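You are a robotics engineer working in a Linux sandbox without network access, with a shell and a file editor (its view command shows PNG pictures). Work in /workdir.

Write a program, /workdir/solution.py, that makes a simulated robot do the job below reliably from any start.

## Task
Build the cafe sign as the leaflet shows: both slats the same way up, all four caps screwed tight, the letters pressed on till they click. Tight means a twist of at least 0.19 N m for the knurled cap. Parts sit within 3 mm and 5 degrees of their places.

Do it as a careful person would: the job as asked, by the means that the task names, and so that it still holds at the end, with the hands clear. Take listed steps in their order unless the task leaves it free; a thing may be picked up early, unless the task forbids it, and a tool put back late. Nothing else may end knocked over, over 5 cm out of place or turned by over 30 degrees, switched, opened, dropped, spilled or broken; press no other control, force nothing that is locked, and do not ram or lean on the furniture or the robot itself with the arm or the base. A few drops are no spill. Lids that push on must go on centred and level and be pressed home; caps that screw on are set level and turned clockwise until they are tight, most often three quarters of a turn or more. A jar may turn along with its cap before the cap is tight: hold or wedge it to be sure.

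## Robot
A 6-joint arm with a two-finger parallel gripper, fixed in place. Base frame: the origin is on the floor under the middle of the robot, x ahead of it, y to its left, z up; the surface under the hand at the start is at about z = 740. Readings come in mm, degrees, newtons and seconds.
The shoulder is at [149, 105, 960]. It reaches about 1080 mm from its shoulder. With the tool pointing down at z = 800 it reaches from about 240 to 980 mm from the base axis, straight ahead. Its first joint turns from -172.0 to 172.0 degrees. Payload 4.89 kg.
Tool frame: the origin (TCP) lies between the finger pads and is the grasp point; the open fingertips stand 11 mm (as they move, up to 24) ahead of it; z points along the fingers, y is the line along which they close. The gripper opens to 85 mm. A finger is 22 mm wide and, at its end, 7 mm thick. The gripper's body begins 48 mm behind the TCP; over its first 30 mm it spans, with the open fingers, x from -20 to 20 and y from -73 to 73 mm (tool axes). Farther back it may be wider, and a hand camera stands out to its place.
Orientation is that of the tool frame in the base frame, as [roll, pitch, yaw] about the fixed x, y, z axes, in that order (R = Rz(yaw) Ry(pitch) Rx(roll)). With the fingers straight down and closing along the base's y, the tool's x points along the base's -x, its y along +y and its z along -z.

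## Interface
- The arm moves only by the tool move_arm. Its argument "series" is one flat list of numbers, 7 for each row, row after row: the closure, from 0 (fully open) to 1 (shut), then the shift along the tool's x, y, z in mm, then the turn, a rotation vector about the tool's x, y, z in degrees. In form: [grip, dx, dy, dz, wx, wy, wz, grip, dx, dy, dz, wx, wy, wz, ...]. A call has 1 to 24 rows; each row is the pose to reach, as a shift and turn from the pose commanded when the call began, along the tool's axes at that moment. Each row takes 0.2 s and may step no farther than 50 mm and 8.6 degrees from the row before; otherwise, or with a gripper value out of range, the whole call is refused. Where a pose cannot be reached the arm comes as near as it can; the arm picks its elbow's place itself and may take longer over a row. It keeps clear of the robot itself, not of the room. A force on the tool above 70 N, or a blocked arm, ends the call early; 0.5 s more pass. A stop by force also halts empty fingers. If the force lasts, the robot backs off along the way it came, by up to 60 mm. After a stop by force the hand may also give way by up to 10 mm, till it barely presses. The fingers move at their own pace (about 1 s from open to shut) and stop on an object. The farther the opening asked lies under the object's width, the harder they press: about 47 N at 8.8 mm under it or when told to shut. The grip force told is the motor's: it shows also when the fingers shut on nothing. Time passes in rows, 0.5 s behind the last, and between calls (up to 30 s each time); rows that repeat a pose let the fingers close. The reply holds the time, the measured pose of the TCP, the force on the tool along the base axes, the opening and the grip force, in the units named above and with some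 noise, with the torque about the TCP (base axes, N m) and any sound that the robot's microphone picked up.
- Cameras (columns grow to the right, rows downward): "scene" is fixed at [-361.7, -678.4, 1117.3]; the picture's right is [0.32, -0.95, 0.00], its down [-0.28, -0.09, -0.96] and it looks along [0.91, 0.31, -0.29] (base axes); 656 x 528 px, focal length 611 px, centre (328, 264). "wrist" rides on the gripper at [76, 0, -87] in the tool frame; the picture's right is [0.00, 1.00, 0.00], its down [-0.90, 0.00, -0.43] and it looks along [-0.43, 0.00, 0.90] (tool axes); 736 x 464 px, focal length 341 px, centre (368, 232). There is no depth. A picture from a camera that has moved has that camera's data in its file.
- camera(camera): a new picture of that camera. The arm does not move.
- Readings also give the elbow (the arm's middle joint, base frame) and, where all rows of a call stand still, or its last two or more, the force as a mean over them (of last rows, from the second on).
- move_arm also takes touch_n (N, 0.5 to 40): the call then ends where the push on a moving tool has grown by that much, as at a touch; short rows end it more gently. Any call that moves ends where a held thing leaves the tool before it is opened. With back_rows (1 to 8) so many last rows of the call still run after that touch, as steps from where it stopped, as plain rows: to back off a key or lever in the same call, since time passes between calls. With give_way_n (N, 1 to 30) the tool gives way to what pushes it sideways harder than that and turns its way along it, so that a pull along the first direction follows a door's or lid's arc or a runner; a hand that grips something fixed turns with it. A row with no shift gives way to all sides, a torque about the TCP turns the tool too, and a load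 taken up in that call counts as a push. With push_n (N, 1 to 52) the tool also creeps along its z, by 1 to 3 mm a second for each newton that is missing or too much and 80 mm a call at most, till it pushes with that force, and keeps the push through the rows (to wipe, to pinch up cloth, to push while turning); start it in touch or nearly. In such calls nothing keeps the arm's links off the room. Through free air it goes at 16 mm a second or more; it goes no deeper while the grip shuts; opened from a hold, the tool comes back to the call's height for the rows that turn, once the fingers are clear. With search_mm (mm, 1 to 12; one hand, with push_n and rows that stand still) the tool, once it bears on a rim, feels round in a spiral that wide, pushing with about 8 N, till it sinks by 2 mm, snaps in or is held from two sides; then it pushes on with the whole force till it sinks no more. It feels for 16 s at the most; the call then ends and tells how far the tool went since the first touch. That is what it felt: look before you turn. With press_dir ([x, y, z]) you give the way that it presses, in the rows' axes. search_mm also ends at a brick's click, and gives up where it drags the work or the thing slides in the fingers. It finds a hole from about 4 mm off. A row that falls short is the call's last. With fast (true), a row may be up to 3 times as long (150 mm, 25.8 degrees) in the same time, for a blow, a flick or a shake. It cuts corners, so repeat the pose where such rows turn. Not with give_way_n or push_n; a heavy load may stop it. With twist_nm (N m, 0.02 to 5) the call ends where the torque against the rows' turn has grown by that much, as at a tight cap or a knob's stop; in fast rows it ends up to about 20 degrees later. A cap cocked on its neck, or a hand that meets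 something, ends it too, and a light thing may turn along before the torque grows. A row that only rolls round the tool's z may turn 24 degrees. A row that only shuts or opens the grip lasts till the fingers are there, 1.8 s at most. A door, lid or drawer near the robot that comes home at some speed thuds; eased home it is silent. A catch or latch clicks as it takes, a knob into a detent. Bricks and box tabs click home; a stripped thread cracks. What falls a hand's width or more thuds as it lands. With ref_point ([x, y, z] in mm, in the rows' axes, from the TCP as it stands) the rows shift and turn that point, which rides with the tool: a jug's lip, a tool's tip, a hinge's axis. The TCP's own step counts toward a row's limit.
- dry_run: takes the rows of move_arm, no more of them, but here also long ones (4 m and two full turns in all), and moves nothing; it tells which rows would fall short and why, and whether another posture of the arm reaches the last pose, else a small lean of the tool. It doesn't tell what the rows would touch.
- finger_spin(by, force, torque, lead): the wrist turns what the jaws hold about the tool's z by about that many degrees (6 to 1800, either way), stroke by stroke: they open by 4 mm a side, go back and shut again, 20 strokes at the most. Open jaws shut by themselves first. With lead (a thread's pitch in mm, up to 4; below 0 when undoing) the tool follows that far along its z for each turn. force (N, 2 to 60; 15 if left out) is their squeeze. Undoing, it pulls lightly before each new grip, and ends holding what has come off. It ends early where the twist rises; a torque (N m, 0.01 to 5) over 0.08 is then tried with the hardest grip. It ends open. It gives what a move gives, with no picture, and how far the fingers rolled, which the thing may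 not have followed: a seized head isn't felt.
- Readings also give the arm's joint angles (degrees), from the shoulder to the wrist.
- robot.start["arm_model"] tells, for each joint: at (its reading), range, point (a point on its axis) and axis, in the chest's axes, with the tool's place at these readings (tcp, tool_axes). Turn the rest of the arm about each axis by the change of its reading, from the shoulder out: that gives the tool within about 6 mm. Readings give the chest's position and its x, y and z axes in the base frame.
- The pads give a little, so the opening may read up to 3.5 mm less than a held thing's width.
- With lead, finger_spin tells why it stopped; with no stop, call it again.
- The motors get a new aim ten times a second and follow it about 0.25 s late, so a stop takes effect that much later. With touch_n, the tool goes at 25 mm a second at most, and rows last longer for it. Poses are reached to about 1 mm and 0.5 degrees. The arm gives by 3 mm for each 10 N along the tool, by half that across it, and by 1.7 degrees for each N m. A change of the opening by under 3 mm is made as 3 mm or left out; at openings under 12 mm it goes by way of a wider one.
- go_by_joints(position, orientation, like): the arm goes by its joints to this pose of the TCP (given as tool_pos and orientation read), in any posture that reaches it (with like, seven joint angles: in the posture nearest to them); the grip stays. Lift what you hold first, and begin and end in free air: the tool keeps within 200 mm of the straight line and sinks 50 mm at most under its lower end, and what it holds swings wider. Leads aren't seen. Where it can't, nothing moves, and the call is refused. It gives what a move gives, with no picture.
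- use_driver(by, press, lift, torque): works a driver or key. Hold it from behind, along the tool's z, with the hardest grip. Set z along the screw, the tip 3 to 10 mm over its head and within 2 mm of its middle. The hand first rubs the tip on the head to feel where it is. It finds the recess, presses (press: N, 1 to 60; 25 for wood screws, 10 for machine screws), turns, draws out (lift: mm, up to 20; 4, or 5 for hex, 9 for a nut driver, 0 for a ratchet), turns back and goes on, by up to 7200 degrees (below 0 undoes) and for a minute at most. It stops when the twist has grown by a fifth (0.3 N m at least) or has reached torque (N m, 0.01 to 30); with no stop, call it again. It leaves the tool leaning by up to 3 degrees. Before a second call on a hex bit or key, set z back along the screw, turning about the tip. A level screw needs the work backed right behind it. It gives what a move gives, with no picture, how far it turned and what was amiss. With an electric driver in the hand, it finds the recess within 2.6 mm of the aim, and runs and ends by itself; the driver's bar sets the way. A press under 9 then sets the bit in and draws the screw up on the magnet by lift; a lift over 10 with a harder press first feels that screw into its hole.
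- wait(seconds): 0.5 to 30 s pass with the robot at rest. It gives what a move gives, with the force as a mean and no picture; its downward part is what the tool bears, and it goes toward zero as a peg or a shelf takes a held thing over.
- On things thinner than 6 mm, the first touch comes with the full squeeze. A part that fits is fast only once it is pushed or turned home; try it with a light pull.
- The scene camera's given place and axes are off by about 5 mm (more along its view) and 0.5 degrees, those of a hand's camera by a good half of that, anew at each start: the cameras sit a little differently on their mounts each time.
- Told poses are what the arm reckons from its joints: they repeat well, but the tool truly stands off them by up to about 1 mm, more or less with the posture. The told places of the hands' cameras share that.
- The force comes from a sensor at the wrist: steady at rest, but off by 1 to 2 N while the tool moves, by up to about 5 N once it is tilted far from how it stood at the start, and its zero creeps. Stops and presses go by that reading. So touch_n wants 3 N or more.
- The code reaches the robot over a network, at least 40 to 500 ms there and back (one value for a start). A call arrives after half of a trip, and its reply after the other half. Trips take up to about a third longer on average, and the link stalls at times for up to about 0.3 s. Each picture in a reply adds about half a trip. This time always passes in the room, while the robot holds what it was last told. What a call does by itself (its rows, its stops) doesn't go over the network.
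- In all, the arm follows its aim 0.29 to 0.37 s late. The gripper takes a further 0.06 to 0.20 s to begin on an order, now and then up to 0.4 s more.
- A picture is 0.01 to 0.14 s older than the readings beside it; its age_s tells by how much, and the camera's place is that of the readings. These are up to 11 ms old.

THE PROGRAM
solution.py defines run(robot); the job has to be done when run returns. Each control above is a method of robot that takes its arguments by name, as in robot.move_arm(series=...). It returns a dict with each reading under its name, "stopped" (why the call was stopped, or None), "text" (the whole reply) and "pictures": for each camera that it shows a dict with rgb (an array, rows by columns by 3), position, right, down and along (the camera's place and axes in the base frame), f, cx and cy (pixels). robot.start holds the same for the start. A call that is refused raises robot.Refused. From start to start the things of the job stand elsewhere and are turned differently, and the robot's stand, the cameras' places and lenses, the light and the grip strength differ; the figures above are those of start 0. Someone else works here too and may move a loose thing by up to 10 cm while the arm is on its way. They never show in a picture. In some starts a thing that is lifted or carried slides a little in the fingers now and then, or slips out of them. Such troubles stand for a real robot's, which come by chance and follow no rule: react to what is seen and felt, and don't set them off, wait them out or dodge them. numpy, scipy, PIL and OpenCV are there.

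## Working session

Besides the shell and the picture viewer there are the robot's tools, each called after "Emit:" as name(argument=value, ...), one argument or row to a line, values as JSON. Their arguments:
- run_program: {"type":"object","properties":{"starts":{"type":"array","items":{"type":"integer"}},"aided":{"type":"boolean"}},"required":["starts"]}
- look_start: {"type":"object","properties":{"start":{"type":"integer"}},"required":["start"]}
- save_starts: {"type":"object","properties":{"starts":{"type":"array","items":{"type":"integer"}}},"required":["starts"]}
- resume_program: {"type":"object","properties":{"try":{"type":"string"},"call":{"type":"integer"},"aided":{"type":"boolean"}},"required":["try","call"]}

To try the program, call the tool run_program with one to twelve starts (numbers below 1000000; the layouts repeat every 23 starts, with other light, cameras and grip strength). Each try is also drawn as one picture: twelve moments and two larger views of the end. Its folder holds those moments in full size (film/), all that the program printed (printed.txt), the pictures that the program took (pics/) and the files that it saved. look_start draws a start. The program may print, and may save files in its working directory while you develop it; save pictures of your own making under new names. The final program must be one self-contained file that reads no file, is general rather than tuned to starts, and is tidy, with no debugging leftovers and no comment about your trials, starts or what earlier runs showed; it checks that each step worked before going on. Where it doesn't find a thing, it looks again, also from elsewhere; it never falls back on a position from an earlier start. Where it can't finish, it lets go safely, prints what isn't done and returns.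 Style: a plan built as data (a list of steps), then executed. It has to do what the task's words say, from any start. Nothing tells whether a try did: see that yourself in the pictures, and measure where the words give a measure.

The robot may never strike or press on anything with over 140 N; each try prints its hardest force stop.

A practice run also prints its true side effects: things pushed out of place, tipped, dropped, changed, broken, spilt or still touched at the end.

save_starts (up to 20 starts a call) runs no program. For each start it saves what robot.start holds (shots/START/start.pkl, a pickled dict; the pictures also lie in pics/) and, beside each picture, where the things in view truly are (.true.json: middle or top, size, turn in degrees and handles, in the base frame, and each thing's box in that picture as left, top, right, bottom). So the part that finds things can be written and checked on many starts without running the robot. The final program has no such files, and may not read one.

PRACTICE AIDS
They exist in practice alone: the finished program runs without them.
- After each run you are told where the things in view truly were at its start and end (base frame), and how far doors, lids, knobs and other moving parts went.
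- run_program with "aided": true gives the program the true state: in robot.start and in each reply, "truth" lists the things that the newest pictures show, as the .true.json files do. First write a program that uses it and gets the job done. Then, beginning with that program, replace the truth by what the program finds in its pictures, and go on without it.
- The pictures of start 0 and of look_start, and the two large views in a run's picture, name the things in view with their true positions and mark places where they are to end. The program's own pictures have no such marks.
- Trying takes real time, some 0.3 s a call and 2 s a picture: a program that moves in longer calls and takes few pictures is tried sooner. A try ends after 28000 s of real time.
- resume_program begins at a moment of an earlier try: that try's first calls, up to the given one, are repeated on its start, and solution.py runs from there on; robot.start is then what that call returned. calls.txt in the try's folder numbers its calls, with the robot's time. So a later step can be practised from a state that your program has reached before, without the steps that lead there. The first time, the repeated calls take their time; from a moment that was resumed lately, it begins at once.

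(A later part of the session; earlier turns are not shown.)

```bash
cd /workdir && wc -l src/*.py && cat src/a_core.py
```

```text
  461 src/a_core.py
  264 src/a_see.py
  127 src/b_arm.py
  235 src/c_bench.py
  479 src/d_build.py
 1566 total
"""Builds the cafe sign: spacers on the studs, both slats, the caps, then the letters.

Lengths are in mm and angles in degrees. Poses are 4 x 4 matrices in the base axes, with
heights counted from the table top. A part's origin is the middle of its underside.
"""
from dataclasses import dataclass, replace
from functools import lru_cache
from itertools import combinations, islice
from typing import Callable, Optional

import cv2
import numpy as np
from scipy.ndimage import gaussian_filter1d
from scipy.optimize import least_squares
from scipy.spatial import Delaunay
from scipy.spatial.transform import Rotation

TABLE_HEIGHT = 740.0


class Setback(Exception):
    """An action did not have the effect that it should have had."""


# ---------------------------------------------------------------- geometry

def shift(x=0.0, y=0.0, z=0.0):
    pose = np.eye(4)
    pose[:3, 3] = x, y, z
    return pose


def turn(x=0.0, y=0.0, z=0.0):
    pose = np.eye(4)
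    pose[:3, :3] = cv2.Rodrigues(np.radians([x, y, z]))[0]
    return pose


def flat(x, y, z, yaw):
    return shift(x, y, z) @ turn(z=yaw)


def motion(twist):
    return shift(*twist[:3]) @ turn(*twist[3:])


def twist_of(pose):
    return np.r_[pose[:3, 3], Rotation.from_matrix(pose[:3, :3]).as_rotvec(degrees=True)]


def apply(pose, points):
    return np.asarray(points, float) @ pose[:3, :3].T + pose[:3, 3]


def yaw_of(pose):
    return np.degrees(np.arctan2(pose[1, 0], pose[0, 0]))


def tilt_of(pose):
    return np.degrees(np.arccos(np.clip(pose[2, 2], -1, 1)))


def lean_of(hand):
    return 180 - tilt_of(hand)


def wrap(angle):
    return (angle + 180) % 360 - 180


def unit(vectors):
    return vectors / (norm(vectors, axis=-1, keepdims=True) + 1e-12)


def swing(source, target):
    """The shortest turn, as a rotation vector, that takes one direction to another."""
    axis = np.cross(source, target)
    return unit(axis) * np.degrees(np.arctan2(norm(axis), np.dot(source, target)))


def grid(*axes):
    return np.stack(np.meshgrid(*axes, indexing="ij"), -1).reshape(-1, len(axes)).astype(float)


def spread(span, step):
    count = int(span / step)
    return np.arange(-count, count + 1) * step


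def summit(before, at, after):
    """Where the top of a peak lies, in samples from the middle one of three."""
    return np.clip((before - after) / np.minimum(before - 2 * at + after, -1e-6), -1, 1) / 2


inv, norm = np.linalg.inv, np.linalg.norm
UP = np.array([0.0, 0.0, 1.0])
HAND_DOWN = turn(y=180)


# ---------------------------------------------------------------- shapes

def rectangle(left, right, bottom, top):
    return [(left, bottom), (right, bottom), (right, top), (left, top)]


def circle(radius, x=0.0, count=32):
    angles = np.arange(count) * 2 * np.pi / count
    return np.c_[x + radius * np.cos(angles), radius * np.sin(angles)]


def trace(loop, step):
    """Points and directions along a closed polygon."""
    loop = np.asarray(loop, float)
    points, tangents = [], []
    for a, b in zip(loop, np.roll(loop, -1, 0)):
        count = max(1, round(norm(b - a) / step))
        points.append(a + np.outer((np.arange(count) + 0.5) / count, b - a))
        tangents.append(np.tile(unit(b - a), (count, 1)))
    return np.vstack(points), np.vstack(tangents)


def at_height(points, z):
    return np.c_[points, np.full(len(points), float(z))]


@dataclass
class Edges:
    """Edge samples. The colour mix `tone` falls going outward, or dips on a drawn line."""
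    points: np.ndarray
    tangents: np.ndarray
    outward: np.ndarray
    tone: Optional[tuple]
    line: bool = False

    @classmethod
    def along(cls, loops, z, tone, step=2.5, line=False):
        points, tangents = (np.vstack(v) for v in zip(*(trace(loop, step) for loop in loops)))
        tangents = at_height(tangents, 0)
        return cls(at_height(points, z), tangents, np.cross(tangents, UP), tone, line)

    def only(self, keep):
        return Edges(self.points[keep], self.tangents[keep], self.outward[keep], self.tone, self.line)


class Prism:
    """An upright solid: a counter-clockwise outline, clockwise holes, marks on top, bores underneath."""

    def __init__(self, name, loops, height, tone, step, marks=(), bores=()):
        self.loops = [np.asarray(loop, float) for loop in loops]
        self.name, self.height, self.tone, self.step, self.marks = name, height, tone, step, marks
        self.bores = at_height(np.reshape(bores, (-1, 2)), 0)
        self.half = abs(self.loops[0]).max(0)
        self.radius = norm(self.loops[0], axis=1).max()
        self.round = self.radius < self.half.min() + 0.1
        self.small = self.radius < 30
        self.rim = Edges.along(self.loops, 0, tone, step)
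        self.corners = np.vstack([at_height(self.loops[0], z) for z in (0, height)])
        self.footprint = np.zeros((self.half * 8 + 9).astype(int)[::-1], np.uint8)
        cv2.fillPoly(self.footprint, [self.cell(loop) for loop in self.loops], 1)
        self.footprint = cv2.erode(self.footprint, np.ones((3, 3)))

    def cell(self, points):
        return np.round((np.clip(points, -self.half - 1, self.half + 1) + self.half + 1) * 4).astype(np.int32)

    def holds(self, points):
        """Which points lie over or under the solid."""
        cells = self.cell(points[..., :2])
        return self.footprint[cells[..., 1], cells[..., 0]] > 0

    def distance(self, points):
        """How far the points are from the box or cylinder round the solid; below zero inside."""
        over = abs(points - UP * self.height / 2) - np.r_[self.half, self.height / 2]
        if self.round:
            over = np.stack([norm(points[..., :2], axis=-1) - self.radius, over[..., 2]], -1)
        return norm(np.maximum(over, 0), axis=-1) + np.minimum(over.max(-1), 0)

    def blocks(self, points, eye, behind=False):
        """Which sight lines cross the solid on their way to the points (or anywhere at all)."""
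        rays = points - eye
        rays[abs(rays) < 1e-6] = 1e-6
        low, high = (np.r_[-self.half, 0.2] - eye) / rays, (np.r_[self.half, self.height - 0.2] - eye) / rays
        enter, leave = np.minimum(low, high).max(1), np.maximum(low, high).min(1)
        leave = leave if behind else np.minimum(leave, 1)
        hit = (enter < leave) & (leave > 0)
        if hit.any():
            hit[hit] = self.holds(eye + np.linspace(enter[hit], leave[hit], 14)[..., None] * rays[hit]).any(0)
        return hit

    def outline(self, eye):
        """The edges that stand against the background for an eye at this place."""
        rim = self.rim
        facing = ((eye - rim.points) * rim.outward).sum(1) > 0
        top, bottom = facing != (eye[2] > self.height), facing != (eye[2] < 0)
        points = [rim.points[top] + UP * self.height, rim.points[bottom]]
        tangents = [rim.tangents[top], rim.tangents[bottom]]
        outward = [rim.outward[top] + UP, rim.outward[bottom] - UP]
        levels = np.arange(self.step / 2, self.height, self.step)
        for loop in self.loops:
            normals = unit(np.roll(loop, -1, 0) - loop)[:, ::-1] * [1, -1]
            front = ((eye[:2] - loop) * normals).sum(1) > 0
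            for i in np.flatnonzero(front != np.roll(front, 1)):
                points.append(np.r_[loop[i], 0] + np.outer(levels, UP))
                tangents.append(np.tile(UP, (len(levels), 1)))
                outward.append(np.tile(np.r_[normals[i] + normals[i - 1], 0], (len(levels), 1)))
        points, tangents, outward = np.vstack(points), np.vstack(tangents), np.vstack(outward)
        across = unit(np.cross(tangents, points - eye))
        across *= np.sign((across * outward).sum(1))[:, None]
        free = ~self.blocks(points + 0.8 * across, eye, behind=True)
        return Edges(points, tangents, across, self.tone).only(free)

    def edges(self, eye, up):
        return [*([self.outline(eye)] if self.tone else ()), *(self.marks if eye[2] > self.height else ())]


class Knurled(Prism):
    """A polished, knurled cylinder with a bevel round its top. Only what mirrors the ceiling stands out."""

    def __init__(self, name, radius, height, bevel):
        top = Edges.along([circle(radius - bevel, count=48)], height, None)
        super().__init__(name, [circle(radius)], height, None, 2, [top], [(0, 0)])
        self.foot = Edges.along([circle(radius - 0.2, count=48)], 0, None)

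    def edges(self, eye, up):
        if abs(up[2]) > 0.8:
            return self.marks if up[2] > 0 else [self.foot]
        arc = self.foot.only(self.foot.outward @ unit((up + unit(eye)) * [1, 1, 0]) > 0.5)
        axis = np.tile(UP, (len(arc.points), 1))
        return [Edges(arc.points, arc.tangents, -axis, METAL),
                Edges(arc.points + (self.height - 0.6) * UP, arc.tangents, axis, METAL),
                *(Edges(arc.points + z * UP, axis, arc.tangents, None) for z in (4, self.height - 5))]


ORANGE, BROWN, GREEN = (1, -1.1, 0), (1.6, -2, 0), (-1, 0.8, 0)
DARK, PALE, INK, METAL = (-0.7, -0.3, 0), (0, 0, 1), (0.6, 0.3, 0.1), (-1, 0, 1.1)

LETTER_LOOPS = {
    "C": [[(-16, -15), (-11, -20), (16, -20), (16, -11), (-6, -11), (-6, 11), (16, 11), (16, 20),
           (-11, 20), (-16, 15)]],
    "A": [[(-16, -20), (-6, -20), (-6, -10), (6, -10), (6, -20), (16, -20), (16, 14), (10, 20),
           (-10, 20), (-16, 14)], rectangle(-6, 6, -2, 11)[::-1]],
    "F": [[(-16, -20), (-6, -20), (-6, -5), (10, -5), (10, 3.5), (-6, 3.5), (-6, 11), (16, 11),
           (16, 20), (-16, 20)]],
    "E": [[(-16, -20), (16, -20), (16, -11), (-6, -11), (-6, -4), (11, -4), (11, 4), (-6, 4),
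           (-6, 11), (16, 11), (16, 20), (-16, 20)]],
}
LETTER_X = {"C": -75, "A": -25, "F": 25, "E": 75}
LETTER_PINS = {"C": [(-10.5, -7), (10.5, 15.5)], "A": [(-11, -14), (11, 8)],
               "F": [(-11, -13.5), (9.5, 15.5)], "E": [(-11.5, 13), (8.5, -15.5)]}
ARROW_LOOPS = [
    [(25, -6.25), (75, -6.25), (75, -18), (108.5, 0), (75, 18), (75, 6.25), (25, 6.25)],
    [(-104.5, -11.7), (-99.5, -11.7), (-99.5, -1.5), (-89.5, -1.5), (-89.5, -11.7), (-84.5, -11.7),
     (-84.5, 11.7), (-89.5, 11.7), (-89.5, 2.5), (-99.5, 2.5), (-99.5, 11.7), (-104.5, 11.7)],
    *([(x, -11.7), (x + 17.4, -11.7), (x + 17.4, -7.8), (x + 5, -7.8), (x + 5, 11.7), (x, 11.7)]
      for x in (-55.9, -35.3)),
]
STUD_X, STUD_Y = 135.0, 40.0
SLAT_LOOP = rectangle(-155, 155, -26, 26)
SLAT_HOLES = [circle(3.5, x, 16)[::-1] for x in (-STUD_X, STUD_X)]

BOARD = Prism("board", [rectangle(-174.6, 174.6, -84.6, 84.6)], 18, BROWN, 4)
STUD = Prism("stud", [circle(3)], 34, METAL, 1.5)
SPACER = Prism("spacer", [circle(9.42)], 20, DARK, 2, [Edges.along([circle(3.4, count=16)], 20, DARK)])
CAP = Knurled("cap", 12.5, 16, 1.78)
LETTERS = {name: Prism(f"letter {name}", loops, 15, ORANGE, 2, bores=LETTER_PINS[name])
           for name, loops in LETTER_LOOPS.items()}
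WHITE_SLAT = Prism("white slat", [SLAT_LOOP], 5, PALE, 4, [
    Edges.along(SLAT_HOLES, 5, INK),
    Edges.along([np.add(LETTER_LOOPS[name][0], (x, 0)) for name, x in LETTER_X.items()], 5, INK, line=True)])
TEAL_SLAT = Prism("teal slat", [SLAT_LOOP], 5, GREEN, 4, [Edges.along(ARROW_LOOPS, 5, INK)])
LEAFLET = Prism("leaflet", [rectangle(-215, 215, -150, 150)], 120, PALE, 20)
LEAFLET_FROM_FOOT = turn(x=63) @ shift(0, 150, -120)
RACK = Prism("rack", [rectangle(-130, 130, -98, 98)], 16, BROWN, 20)


@dataclass(eq=False)
class Thing:
    """A shape at a pose. `support` is how well a picture bore it out, `blur` that picture's mm per pixel."""
    shape: Prism
    pose: np.ndarray
    support: float = 1.0
    blur: float = 0.0

    @property
    def place(self):
        return self.pose[:3, 3]

    @property
    def middle(self):
        return apply(self.pose, UP * self.shape.height / 2)

    @property
    def standing(self):
        """Whether it is the right way up on the table itself."""
        return tilt_of(self.pose) < 1 and abs(self.place[2]) < 0.5

    def distance(self, points):
        return self.shape.distance(apply(inv(self.pose), points))


class Stack:
    """Things on top of each other that count as one shape. They are all turned the same way."""
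    round = False

    def __init__(self, members):
        self.members = members
        self.height = max(member.place[2] + member.shape.height for member in members)

    def edges(self, eye, up):
        for member in self.members:
            for edges in member.shape.edges(eye - member.place, up):
                edges = replace(edges, points=edges.points + member.place)
                for upper in self.members:
                    for aside in (-4, 4) if upper.place[2] > member.place[2] else ():
                        beside = edges.points + aside * edges.outward
                        edges = edges.only(~upper.shape.blocks(beside - upper.place, eye - upper.place))
                if len(edges.points):
                    yield edges


# ---------------------------------------------------------------- the hand's shape

def tip_reach(width):
    """How far the fingertips stand ahead of the TCP at this opening."""
    return np.interp(width, [0, 17, 25, 38, 51, 68, 85], [24.2, 24.4, 23.9, 22.7, 20.8, 16.8, 11])


def finger_boxes(width):
    """Pads, pad holders and links as (low corner, high corner) in the tool frame."""
    tip, inner = tip_reach(width), width / 2
    boxes = [((-11, inner, tip - 38), (11, inner + 7, tip)),
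             ((-9, inner + 3, tip - 50), (9, inner + 13, tip - 17)),
             ((-18, inner + 2, -60), (18, 60 + 0.15 * width, tip - 42))]
    return [np.multiply(box, (1, side, 1)) for box in boxes for side in (1, -1)]


@lru_cache
def hand_points(width):
    """Points all over the fingers, the gripper's body, the camera and the wrist, in the tool frame."""
    boxes = [*finger_boxes(width), ((-38, -60, -150), (38, 60, -60)), ((40, -35, -130), (112, 35, -68)),
             ((-55, -55, -310), (55, 55, -180))]
    return np.vstack([grid(*np.linspace(low, high, 4).T) for low, high in boxes])


# ---------------------------------------------------------------- pictures

class View:
    """A picture with its camera's pose and the part of it that the fingers leave free."""

    def __init__(self, picture, mount=np.eye(4), gain=1.0, tool=None, width=85.0):
        self.rgb = (picture["rgb"] * gain).astype(np.float32)
        self.focal, self.centre = picture["f"], np.array([picture["cx"], picture["cy"]]) - 0.5
        self.told = shift(*(np.subtract(picture["position"], UP * TABLE_HEIGHT) if tool is None else tool[:3, 3]))
        self.told[:3, :3] = np.c_[picture["right"], picture["down"], picture["along"]]
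        self.pose, self.tool = self.told @ mount, tool
        self.free = np.zeros(self.rgb.shape[:2], np.float32)
        self.free[4:-4, 4:-4] = 1
        if tool is not None:
            for box in finger_boxes(width + 2):
                self.blank(self.free, apply(tool, grid(*box.T)))

    @property
    def eye(self):
        return self.pose[:3, 3]

    def project(self, points):
        local = apply(inv(self.pose), points)
        return local[..., :2] / np.maximum(local[..., 2:], 1) * self.focal + self.centre

    def on_level(self, pixels, z):
        rays = at_height((np.atleast_2d(pixels) - self.centre) / self.focal, 1) @ self.pose[:3, :3].T
        return self.eye + rays * ((z - self.eye[2]) / np.minimum(rays[:, 2:], -1e-3))

    def shows(self, points):
        return sample(self.free, self.project(points)) > 0.99

    def blank(self, mask, corners):
        cv2.fillConvexPoly(mask, cv2.convexHull(np.round(self.project(corners)).astype(np.int32)), 0)

    def colours(self, points, covers=()):
        """The colours at a lattice of points, and which of the points are in plain sight."""
        free, pixels = self.free.copy(), self.project(points)
        for cover in covers:
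            self.blank(free, apply(cover.pose, cover.shape.corners))
        return sample(self.rgb, pixels), sample(free, pixels) > 0.99

    def normals(self, edges, pose):
        """Where edge samples lie in the picture, and which way is out there."""
        pixels, ahead, outside = self.project(apply(pose, edges.points + 0.1 * np.array(
            [0 * edges.points, edges.tangents, edges.outward])))
        normals = unit(ahead - pixels)[:, ::-1] * [1, -1]
        return pixels, normals * np.where(((outside - pixels) * normals).sum(1) < 0, -1, 1)[:, None]

    def visible(self, shape, pose, covers=()):
        """The shape's edge samples that neither the fingers nor other things hide."""
        for edges in shape.edges(apply(inv(pose), self.eye), pose[2, :3]):
            keep = self.shows(apply(pose, edges.points))
            for cover in covers:
                beside = apply(inv(cover.pose) @ pose, edges.points + 0.5 * edges.outward + 0.3 * UP)
                keep &= ~cover.shape.blocks(beside, apply(inv(cover.pose), self.eye))
            if keep.any():
                yield edges.only(keep)

    def match(self, edges, pose, reach):
        """The nearest strong edge across each sample: its pixel, its normal, whether there is one."""
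        pixels, normals = self.normals(edges, pose)
        steps = spread(reach + 3, 0.25)
        lines = pixels[:, None] + steps[:, None] * normals[:, None]
        sideways = (normals[:, ::-1] * [1, -1])[:, None]
        colours = np.mean([sample(self.rgb, lines + k * sideways) for k in (-1.5, -0.5, 0.5, 1.5)], 0)
        if edges.line:
            strength = 16 * gaussian_filter1d(colours @ edges.tone, 3, axis=1, order=2)
        elif edges.tone is None:
            strength = 4 * abs(gaussian_filter1d(colours, 3, axis=1, order=1)).max(2)
        else:
            strength = -4 * gaussian_filter1d(colours @ edges.tone, 3, axis=1, order=1)
        left, middle, right = strength[:, :-2], strength[:, 1:-1], strength[:, 2:]
        nearness = np.exp(-0.8 * (steps[1:-1] / reach) ** 2) * (abs(steps[1:-1]) <= reach)
        merit = middle * nearness * (middle >= left) * (middle > right)
        innermost = merit > np.maximum(2, 0.3 * merit.max(1, keepdims=True))
        rows, peak = np.arange(len(pixels)), (merit if edges.tone else innermost).argmax(1)
        offset = steps[peak + 1] + 0.25 * summit(left[rows, peak], middle[rows, peak], right[rows, peak])
        return pixels + offset[:, None] * normals, normals, merit[rows, peak] > 2


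def sample(image, pixels):
    rows = np.clip(pixels, -9, 9999).astype(np.float32).reshape(-1, pixels.shape[-2], 2)
    values = cv2.remap(image, rows, None, cv2.INTER_LINEAR, borderMode=cv2.BORDER_REPLICATE)
    return values.reshape(pixels.shape[:-1] + image.shape[2:])


SLIDING = (5, 5, 0, 0, 0, 5)


def fit(views, shape, pose, slack=SLIDING, covers=(), reaches=(4, 2.5, 1.5)):
    """Settles a shape on the edges in the views; `slack` is how far it may move along its six axes."""
    slack, start, amount = np.multiply(slack, [1, 1, 1, 1, 1, not shape.round]), pose, np.zeros(6)
    ray, focal = views[0].eye - pose[:3, 3], views[0].focal
    blur, leeway = ray @ ray / abs(ray[2]) / focal, max(1.0, 0.7 * focal / abs(ray[2] - shape.height))
    cameras = np.array([inv(view.pose) for view in views])
    for reach in np.add(reaches, leeway - 1):
        matches = [(np.full(len(edges.points), i), edges.points, *view.match(edges, pose, reach))
                   for i, view in enumerate(views) for edges in view.visible(shape, pose, covers)]
        if sum(found.sum() for *_, found in matches) < 10:
            return Thing(shape, pose, 0.0, blur)
        which, points, pixels, normals, found = (np.concatenate(v) for v in zip(*matches))

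        def misses(value):
            local = np.einsum("nij,nj->ni", cameras[which], at_height(apply(start @ motion(value * slack), points), 1))
            return ((local[:, :2] / local[:, 2:3] * focal + views[0].centre - pixels) * normals).sum(1)

        for _ in range(4):
            miss = misses(amount)
            slope = np.stack([misses(amount + 1e-3 * axis) - miss for axis in np.eye(6)], 1) * 1e3
            weighted = slope.T * found / (1 + (miss / (0.3 * reach)) ** 2)
            amount -= np.linalg.solve(weighted @ slope + np.eye(6), weighted @ miss + amount)
        pose = start @ motion(amount * slack)
    return Thing(shape, pose, float(np.mean(found & (abs(misses(amount)) < leeway))), blur)


def best(things):
    return max(things, key=lambda thing: thing.support)
```

```bash
cd /workdir && cat src/a_see.py
```

```text
# ---------------------------------------------------------------- finding things

TABLE_COLOUR = np.array([150.0, 130.0, 97.0])
WIDE = (7, 4, 2.5, 1.5)


def hues(rgb):
    """Redness, blueness and brightness; the table top has none of them."""
    red, green, blue = np.moveaxis(np.log(rgb / TABLE_COLOUR + 0.1).astype(np.float32), -1, 0)
    return red - green, blue - red, green


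def lattice(centre, half, step):
    axis = spread(half, step)
    return (at_height(grid(axis, axis), 0) + centre).reshape(len(axis), len(axis), 3)


def disc(radius, step):
    return (norm(lattice(0, radius, step), axis=2) <= radius).astype(np.uint8)


def average(image, kernel):
    return cv2.filter2D(image.astype(np.float32), -1, kernel / kernel.sum())


COLOURED = {
    BOARD: lambda red, blue, light: (red > 0.06) & (blue < -0.08) & (light > -0.9),
    TEAL_SLAT: lambda red, blue, light: red < -0.3,
    WHITE_SLAT: lambda red, blue, light: (blue > 0.17) & (red > -0.3) & (light > 0),
    LEAFLET: lambda red, blue, light: (blue > 0.12) & (light > -0.3),
    SPACER: lambda red, blue, light: (blue > 0.1) & (red > -0.25) & (light < -0.45),
    CAP: lambda red, blue, light: (blue > 0.15) & (red > -0.35) & (red < 0.05),
    **dict.fromkeys(LETTERS.values(), lambda red, blue, light: red + 0.4 * np.minimum(blue + 0.3, 0.4).clip(0) > 0.33),
}


def wood_share(views, place):
    """How much of what the views show round this place has the colour of wood."""
    looks = [view.colours(lattice(place, 100, 10)) for view in views]
    return sum((seen & (hues(rgb)[1] < 0.1)).sum() for rgb, seen in looks) / (1 + sum(seen.sum() for _, seen in looks))


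def spot_large(views, shape, centre, half, level=0.0, covers=()):
    """Roughly where a patch of the shape's size and colour lies, or None. Of the leaflet, its foot."""
    points = lattice(np.r_[centre[:2], 0 if shape is LEAFLET else level + shape.height], half, 4)
    votes, counts = 0, 0
    for view in views:
        rgb, seen = view.colours(points, covers)
        seen &= norm(points - view.eye, axis=2) < 2.2 * view.eye[2]
        votes, counts = votes + seen * (2.0 * COLOURED[shape](*hues(rgb)) - 1), counts + seen
    votes = (votes / np.maximum(counts, 1)).astype(np.float32)
    found = []
    for yaw in np.degrees(np.arctan2(-centre[0], centre[1])) + spread(70 if shape is LEAFLET else 90, 2):
        x, y, _ = np.moveaxis(apply(turn(z=-yaw), lattice(0, shape.radius + 20, 4)), 2, 0)
        if shape is LEAFLET:
            over = np.where(y < 40, np.maximum(abs(x) - 210, -y), np.inf)
        else:
            over = np.maximum(abs(x) - shape.half[0], abs(y) - shape.half[1])
        inside, border = over < 0, ((over > 0) & (over < 14)) * np.where(abs(x) > shape.half[0] - 5, 3, 1)
        score = cv2.filter2D(votes, -1, inside / inside.sum() - border / border.sum(), borderType=cv2.BORDER_CONSTANT)
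        found.append((score.max(), *points.reshape(-1, 3)[score.argmax(), :2], yaw))
    score, x, y, yaw = max(found)
    log('spot', shape.name, score)  #DBG
    return flat(x, y, level, yaw) if score > 1 else None


def fit_large(views, shape, pose, covers=()):
    """Fits the board, or a slat whichever way round it lies, in the view that shows it best."""
    view = max(views, key=lambda v: v.shows(apply(pose, shape.rim.points)).mean() - norm(v.eye - pose[:3, 3]) / 2000)
    rough = fit([view], shape, pose, covers=covers, reaches=(10, 6))
    return best(fit([view], shape, rough.pose @ turn(z=yaw), covers=covers) for yaw in ((0, 180) if shape.marks else (0,)))


def racks_under(slats):
    """The rack that these raised slats lie on, if there are any."""
    if not slats:
        return []
    yaws = np.array([yaw_of(slat.pose) for slat in slats])
    x, y, _ = np.mean([slat.place for slat in slats], 0)
    return [Thing(RACK, flat(x, y, 0, yaws[0] + np.mean(wrap(2 * (yaws - yaws[0]))) / 2))]


def read_letter(view, place):
    """Tells which letter lies about there, and how: its top, its walls and the ground differ in colour."""
    points, shifts = lattice(0, 36, 1.5).reshape(-1, 3), lattice(0, 9, 1.5).reshape(-1, 3)
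    points = points[norm(points, axis=1) < 36]
    top = place + 15 * UP
    rgb, seen = view.colours(top + shifts[:, None] + points)
    red, _, light = hues(rgb)
    features = np.stack([np.clip(red, 0.1, 0.35) * 4, light], 1) * seen[:, None]
    features -= features.mean(2, keepdims=True)
    drop = (view.eye - top) * [1, 1, 0] * 15 / (view.eye - place)[2]
    layers = points + np.linspace(0.5, -0.5, 4)[:, None, None] * drop
    guesses, regions = [], []
    for yaw in range(0, 360, 6):
        local = apply(turn(z=-yaw), layers)
        for shape in LETTERS.values():
            solid = shape.holds(local)
            guesses.append((shape, yaw))
            regions += [solid[0], solid.any(0) & ~solid[0], ~solid.any(0)]
    regions = np.array(regions, np.float32)
    sums = (features.reshape(-1, len(points)) @ regions.T).reshape(len(shifts), 2, -1)
    explained = (sums ** 2 / (regions.sum(1) + 1)).reshape(len(shifts), 2, -1, 3).sum((1, 3))
    where, which = np.unravel_index(explained.argmax(), explained.shape)
    shape, yaw = guesses[which]
    return fit([view], shape, flat(*place + shifts[where] - drop / 2, yaw))


def find_small(view, covers=(), level=0.0):
    """The spacers, caps and letters that stand on this level."""
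    middle = view.on_level(view.centre * [1, 0.6], level + 15)[0]
    points = lattice(middle, 1.3 * view.eye[2], 2)
    rgb, seen = view.colours(points, covers)
    red, blue, light = (hue * seen for hue in hues(rgb))
    ring = disc(40, 2) - np.pad(disc(30, 2), 5)
    wooden = average(seen & (blue < 0.1) & (light > -0.9), ring) > 0.45 * average(seen, ring)
    things = []
    for shape, hue, radius, least in ((None, red, 20, 0.13), (SPACER, blue - light, 8, 0.55), (CAP, blue.clip(0), 10, 0.22)):
        ground = cv2.morphologyEx(cv2.blur(hue, (3, 3)), cv2.MORPH_OPEN, disc(30, 2))
        blobs = average(hue - ground, disc(radius, 2))
        peaks = (blobs >= cv2.dilate(blobs, disc(radius + 8, 2))) & (blobs > least) & wooden & seen
        for i, j in np.argwhere(peaks):
            pixel = view.project(points[i, j])
            places = [view.on_level(pixel, level + z)[0] - z * UP for z in (15, 10, 5)]
            thing = best(fit([view], shape, shift(*p), reaches=WIDE) for p in places) if shape else read_letter(view, places[0])
            if (thing.support > (0.65 if shape else 0.45) and thing.blur < 2.2
                    and all(other.distance(thing.place) > 5 for other in things)
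                    and view.shows(apply(thing.pose, thing.shape.corners)).mean() > 0.85):
                things.append(thing)
    return things


# ---------------------------------------------------------------- finding a part that has fallen

def edge_field(view, tone):
    """For each pixel the direction of the edge near it, as a doubled angle, weighted by how plain it is."""
    image = cv2.GaussianBlur(view.rgb @ np.float32(tone) if tone else view.rgb, (0, 0), 1)
    down, right = np.gradient(np.atleast_3d(image), axis=(0, 1))
    field = ((right + 1j * down) ** 2).mean(2)
    field *= view.free / (abs(field) + 9)
    return cv2.GaussianBlur(np.dstack([field.real, field.imag]).astype(np.float32), (0, 0), 2)


def bore_depth(views, part):
    """How much darker than their surroundings the part's bores look, in the views that face its underside."""
    depths, ring = [], at_height(circle(4.8 if part.shape.round else 3.2, count=12), 0)
    for view in views:
        for bore in part.shape.bores if unit(apply(inv(part.pose), view.eye))[2] < -0.2 else ():
            rgb, seen = view.colours(apply(part.pose, bore + np.array([0.25 * ring, ring])))
            if seen.all():
                inside, outside = np.log(rgb[..., 0] + 10)
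                depths.append(np.percentile(outside, 30) - np.percentile(inside, 30))
    return np.clip(depths, 0, 0.5)


def stances(shape, aslant):
    """Turns about the shape's middle that put one of its faces on top, or one of its edges or corners."""
    tops = [top for top in grid(*[(-1, 0, 1)] * 3) if top.any() and (abs(top).sum() > 1) == aslant]
    for top in tops:
        if not shape.round or top[1] == 0 <= top[0]:
            tip = turn(*swing(top, UP)) if top[:2].any() else turn(y=90 - 90 * top[2])
            for yaw in range(0, 360, 360 if shape.round and top[0] == 0 else 15):
                yield turn(z=yaw) @ tip @ shift(z=-shape.height / 2)


def likely_spots(views, shape, place, covers):
    """Where round this place the middle of a small part can be, going by its colour; and which views see there."""
    spots = grid(place[0] + spread(60, 3), place[1] + spread(60, 3), np.arange(7, 66, 3))
    room = np.min([cover.distance(spots) for cover in covers], 0)
    spots = spots[(room > 6) & (np.minimum(room, spots[:, 2]) < shape.radius + 4)]
    votes, sights = 0, []
    for view in views:
        tops = spots + 5 * UP
        hidden = [cover.shape.blocks(apply(inv(cover.pose), tops), apply(inv(cover.pose), view.eye)) for cover in covers]
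        colour = cv2.GaussianBlur(COLOURED[shape](*hues(view.rgb)) * view.free, (0, 0), 0.8 * shape.radius)
        sights.append(view.shows(tops) & ~np.any(hidden, 0))
        votes = votes + sights[-1] * sample(colour, view.project(tops))
    votes = votes / (np.sum(sights, 0) + 1)
    likely = votes > max(0.08, 0.55 * votes.max(initial=0))
    return spots[likely], np.array(sights)[:, likely]


def find_fallen(views, shape, place, covers):
    """A small part near this place, however it lies; or None. Its colour tells where, its edges how."""
    spots, sights = likely_spots(views, shape, place, covers)
    fields, found = [edge_field(view, shape.tone) for view in views], []
    for aslant in (False, True) if len(spots) else ():
        guesses = []
        for stance in stances(shape, aslant):
            pose, score, count = shift(*spots.mean(0)) @ stance, 0, 10
            for view, field, sight in zip(views, fields, sights):
                for edges in shape.edges(apply(inv(pose), view.eye), pose[2, :3]):
                    edges = edges.only(slice(None, None, 2))
                    normals = view.normals(edges, pose)[1] @ [1, 1j]
                    values = sample(field, view.project(spots + apply(stance, edges.points)[:, None])) @ [1, 1j]
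                    score, count = score + sight * (normals ** -2 @ values).real, count + sight * len(normals)
            score = score / count
            guesses.append(Thing(shape, shift(*spots[score.argmax()]) @ stance, score.max()))
        for guess in sorted(guesses, key=lambda guess: -guess.support)[:8]:
            part = fit(views, shape, guess.pose, (1, 1, 1, 3, 3, 3), covers, WIDE[shape.round:])
            depths = bore_depth(views, part)
            log('  fallen?', aslant, len(spots), guess.support, guess.middle, part.support, part.middle, part.pose[2, :3], depths)  #DBG
            leaning = 10 < tilt_of(part.pose) % 90 < 80
            part.support += 0.5 * (depths - 0.15).sum() / (len(depths) + 1) - 0.15 * leaning
            found.append(part)
        if best(found).support > 0.75:
            break
    return best(found) if found and best(found).support > 0.55 else None


# ---------------------------------------------------------------- the wrist camera's true seat

def match_grain(views, spot, covers, reach):
    """Specks of the table top that two views show: those views, both pixels, and how sharp the match is."""
    step, patch = 0.8, 12
    points, maps = lattice(spot, 200, step), []
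    for view in views:
        rgb, seen = view.colours(points, covers)
        light = hues(rgb)[2]
        grain = cv2.GaussianBlur(light, (0, 0), 1.3) - cv2.GaussianBlur(light, (0, 0), 5)
        maps.append((grain, cv2.erode(seen.astype(np.uint8), np.ones((2 * (patch + reach) + 9,) * 2), borderValue=0)))
    for (a, (grain, seen)), (b, (other, also)) in combinations(enumerate(maps), 2):
        specks = cv2.goodFeaturesToTrack(grain, 60, 0.001, 14, mask=seen & also, blockSize=9)
        for j, i in () if specks is None else specks[:, 0].astype(int):
            score = cv2.matchTemplate(*(image[i - r:i + r + 1, j - r:j + r + 1] for image, r in
                                        ((other, patch + reach), (grain, patch))), cv2.TM_CCOEFF_NORMED)
            u, v = np.unravel_index(score.argmax(), score.shape)
            if score[u, v] < 0.85 or min(u, v) == 0 or max(u, v) == 2 * reach:
                continue
            slope = np.array(np.gradient(score[u - 1:u + 2, v - 1:v + 2], edge_order=2))
            bend, axes = np.linalg.eigh(-np.array(np.gradient(slope, axis=(1, 2)))[..., 1, 1])
            if bend[0] > 0.004:
                moved = np.r_[[u - reach, v - reach] + axes @ (slope[:, 1, 1] @ axes / bend), 0] * step
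                yield ((a, b), (views[a].project(points[i, j]), views[b].project(points[i, j] + moved)),
                       axes * np.sqrt(bend / (1.02 - score[u, v])))


def calibrate(views, mount, spot, covers):
    """The camera's mount and the table's level that make all views agree about the table top."""
    told, answer = np.array([view.told for view in views]), np.zeros(7)
    for reach in (16, 4):
        specks = list(match_grain(views, spot + answer[6] * UP, covers, reach))
        if len(specks) < 40:
            raise Setback("the table top shows too little grain to calibrate the camera on")
        pairs, pixels, weights = map(np.array, zip(*specks))
        rays = np.dstack([(pixels - views[0].centre) / views[0].focal, np.ones(pairs.shape)])

        def misses(values):
            cameras = (told @ mount @ motion(values[:6]))[pairs]
            eyes, ways = cameras[..., :3, 3], np.einsum("nvij,nvj->nvi", cameras[..., :3, :3], rays)
            hits = eyes + ways * (values[6] - eyes[..., 2:]) / ways[..., 2:]
            apart = 200 * (hits[:, 0, :2] - hits[:, 1, :2]) / (eyes - hits)[..., 2:].mean(1)
            return np.einsum("ni,nij->nj", apart, weights).ravel()

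        for scale in (2.0, 0.25):
            answer = least_squares(misses, answer, loss="cauchy", f_scale=scale).x
        for view in views:
            view.pose = view.told @ mount @ motion(answer[:6])
        log('cal', len(specks), answer, np.median(abs(misses(answer))))  #DBG
    if np.median(abs(misses(answer))) > 0.5:
        raise Setback("the views of the table top do not agree")
    return mount @ motion(answer[:6]), answer[6]
```

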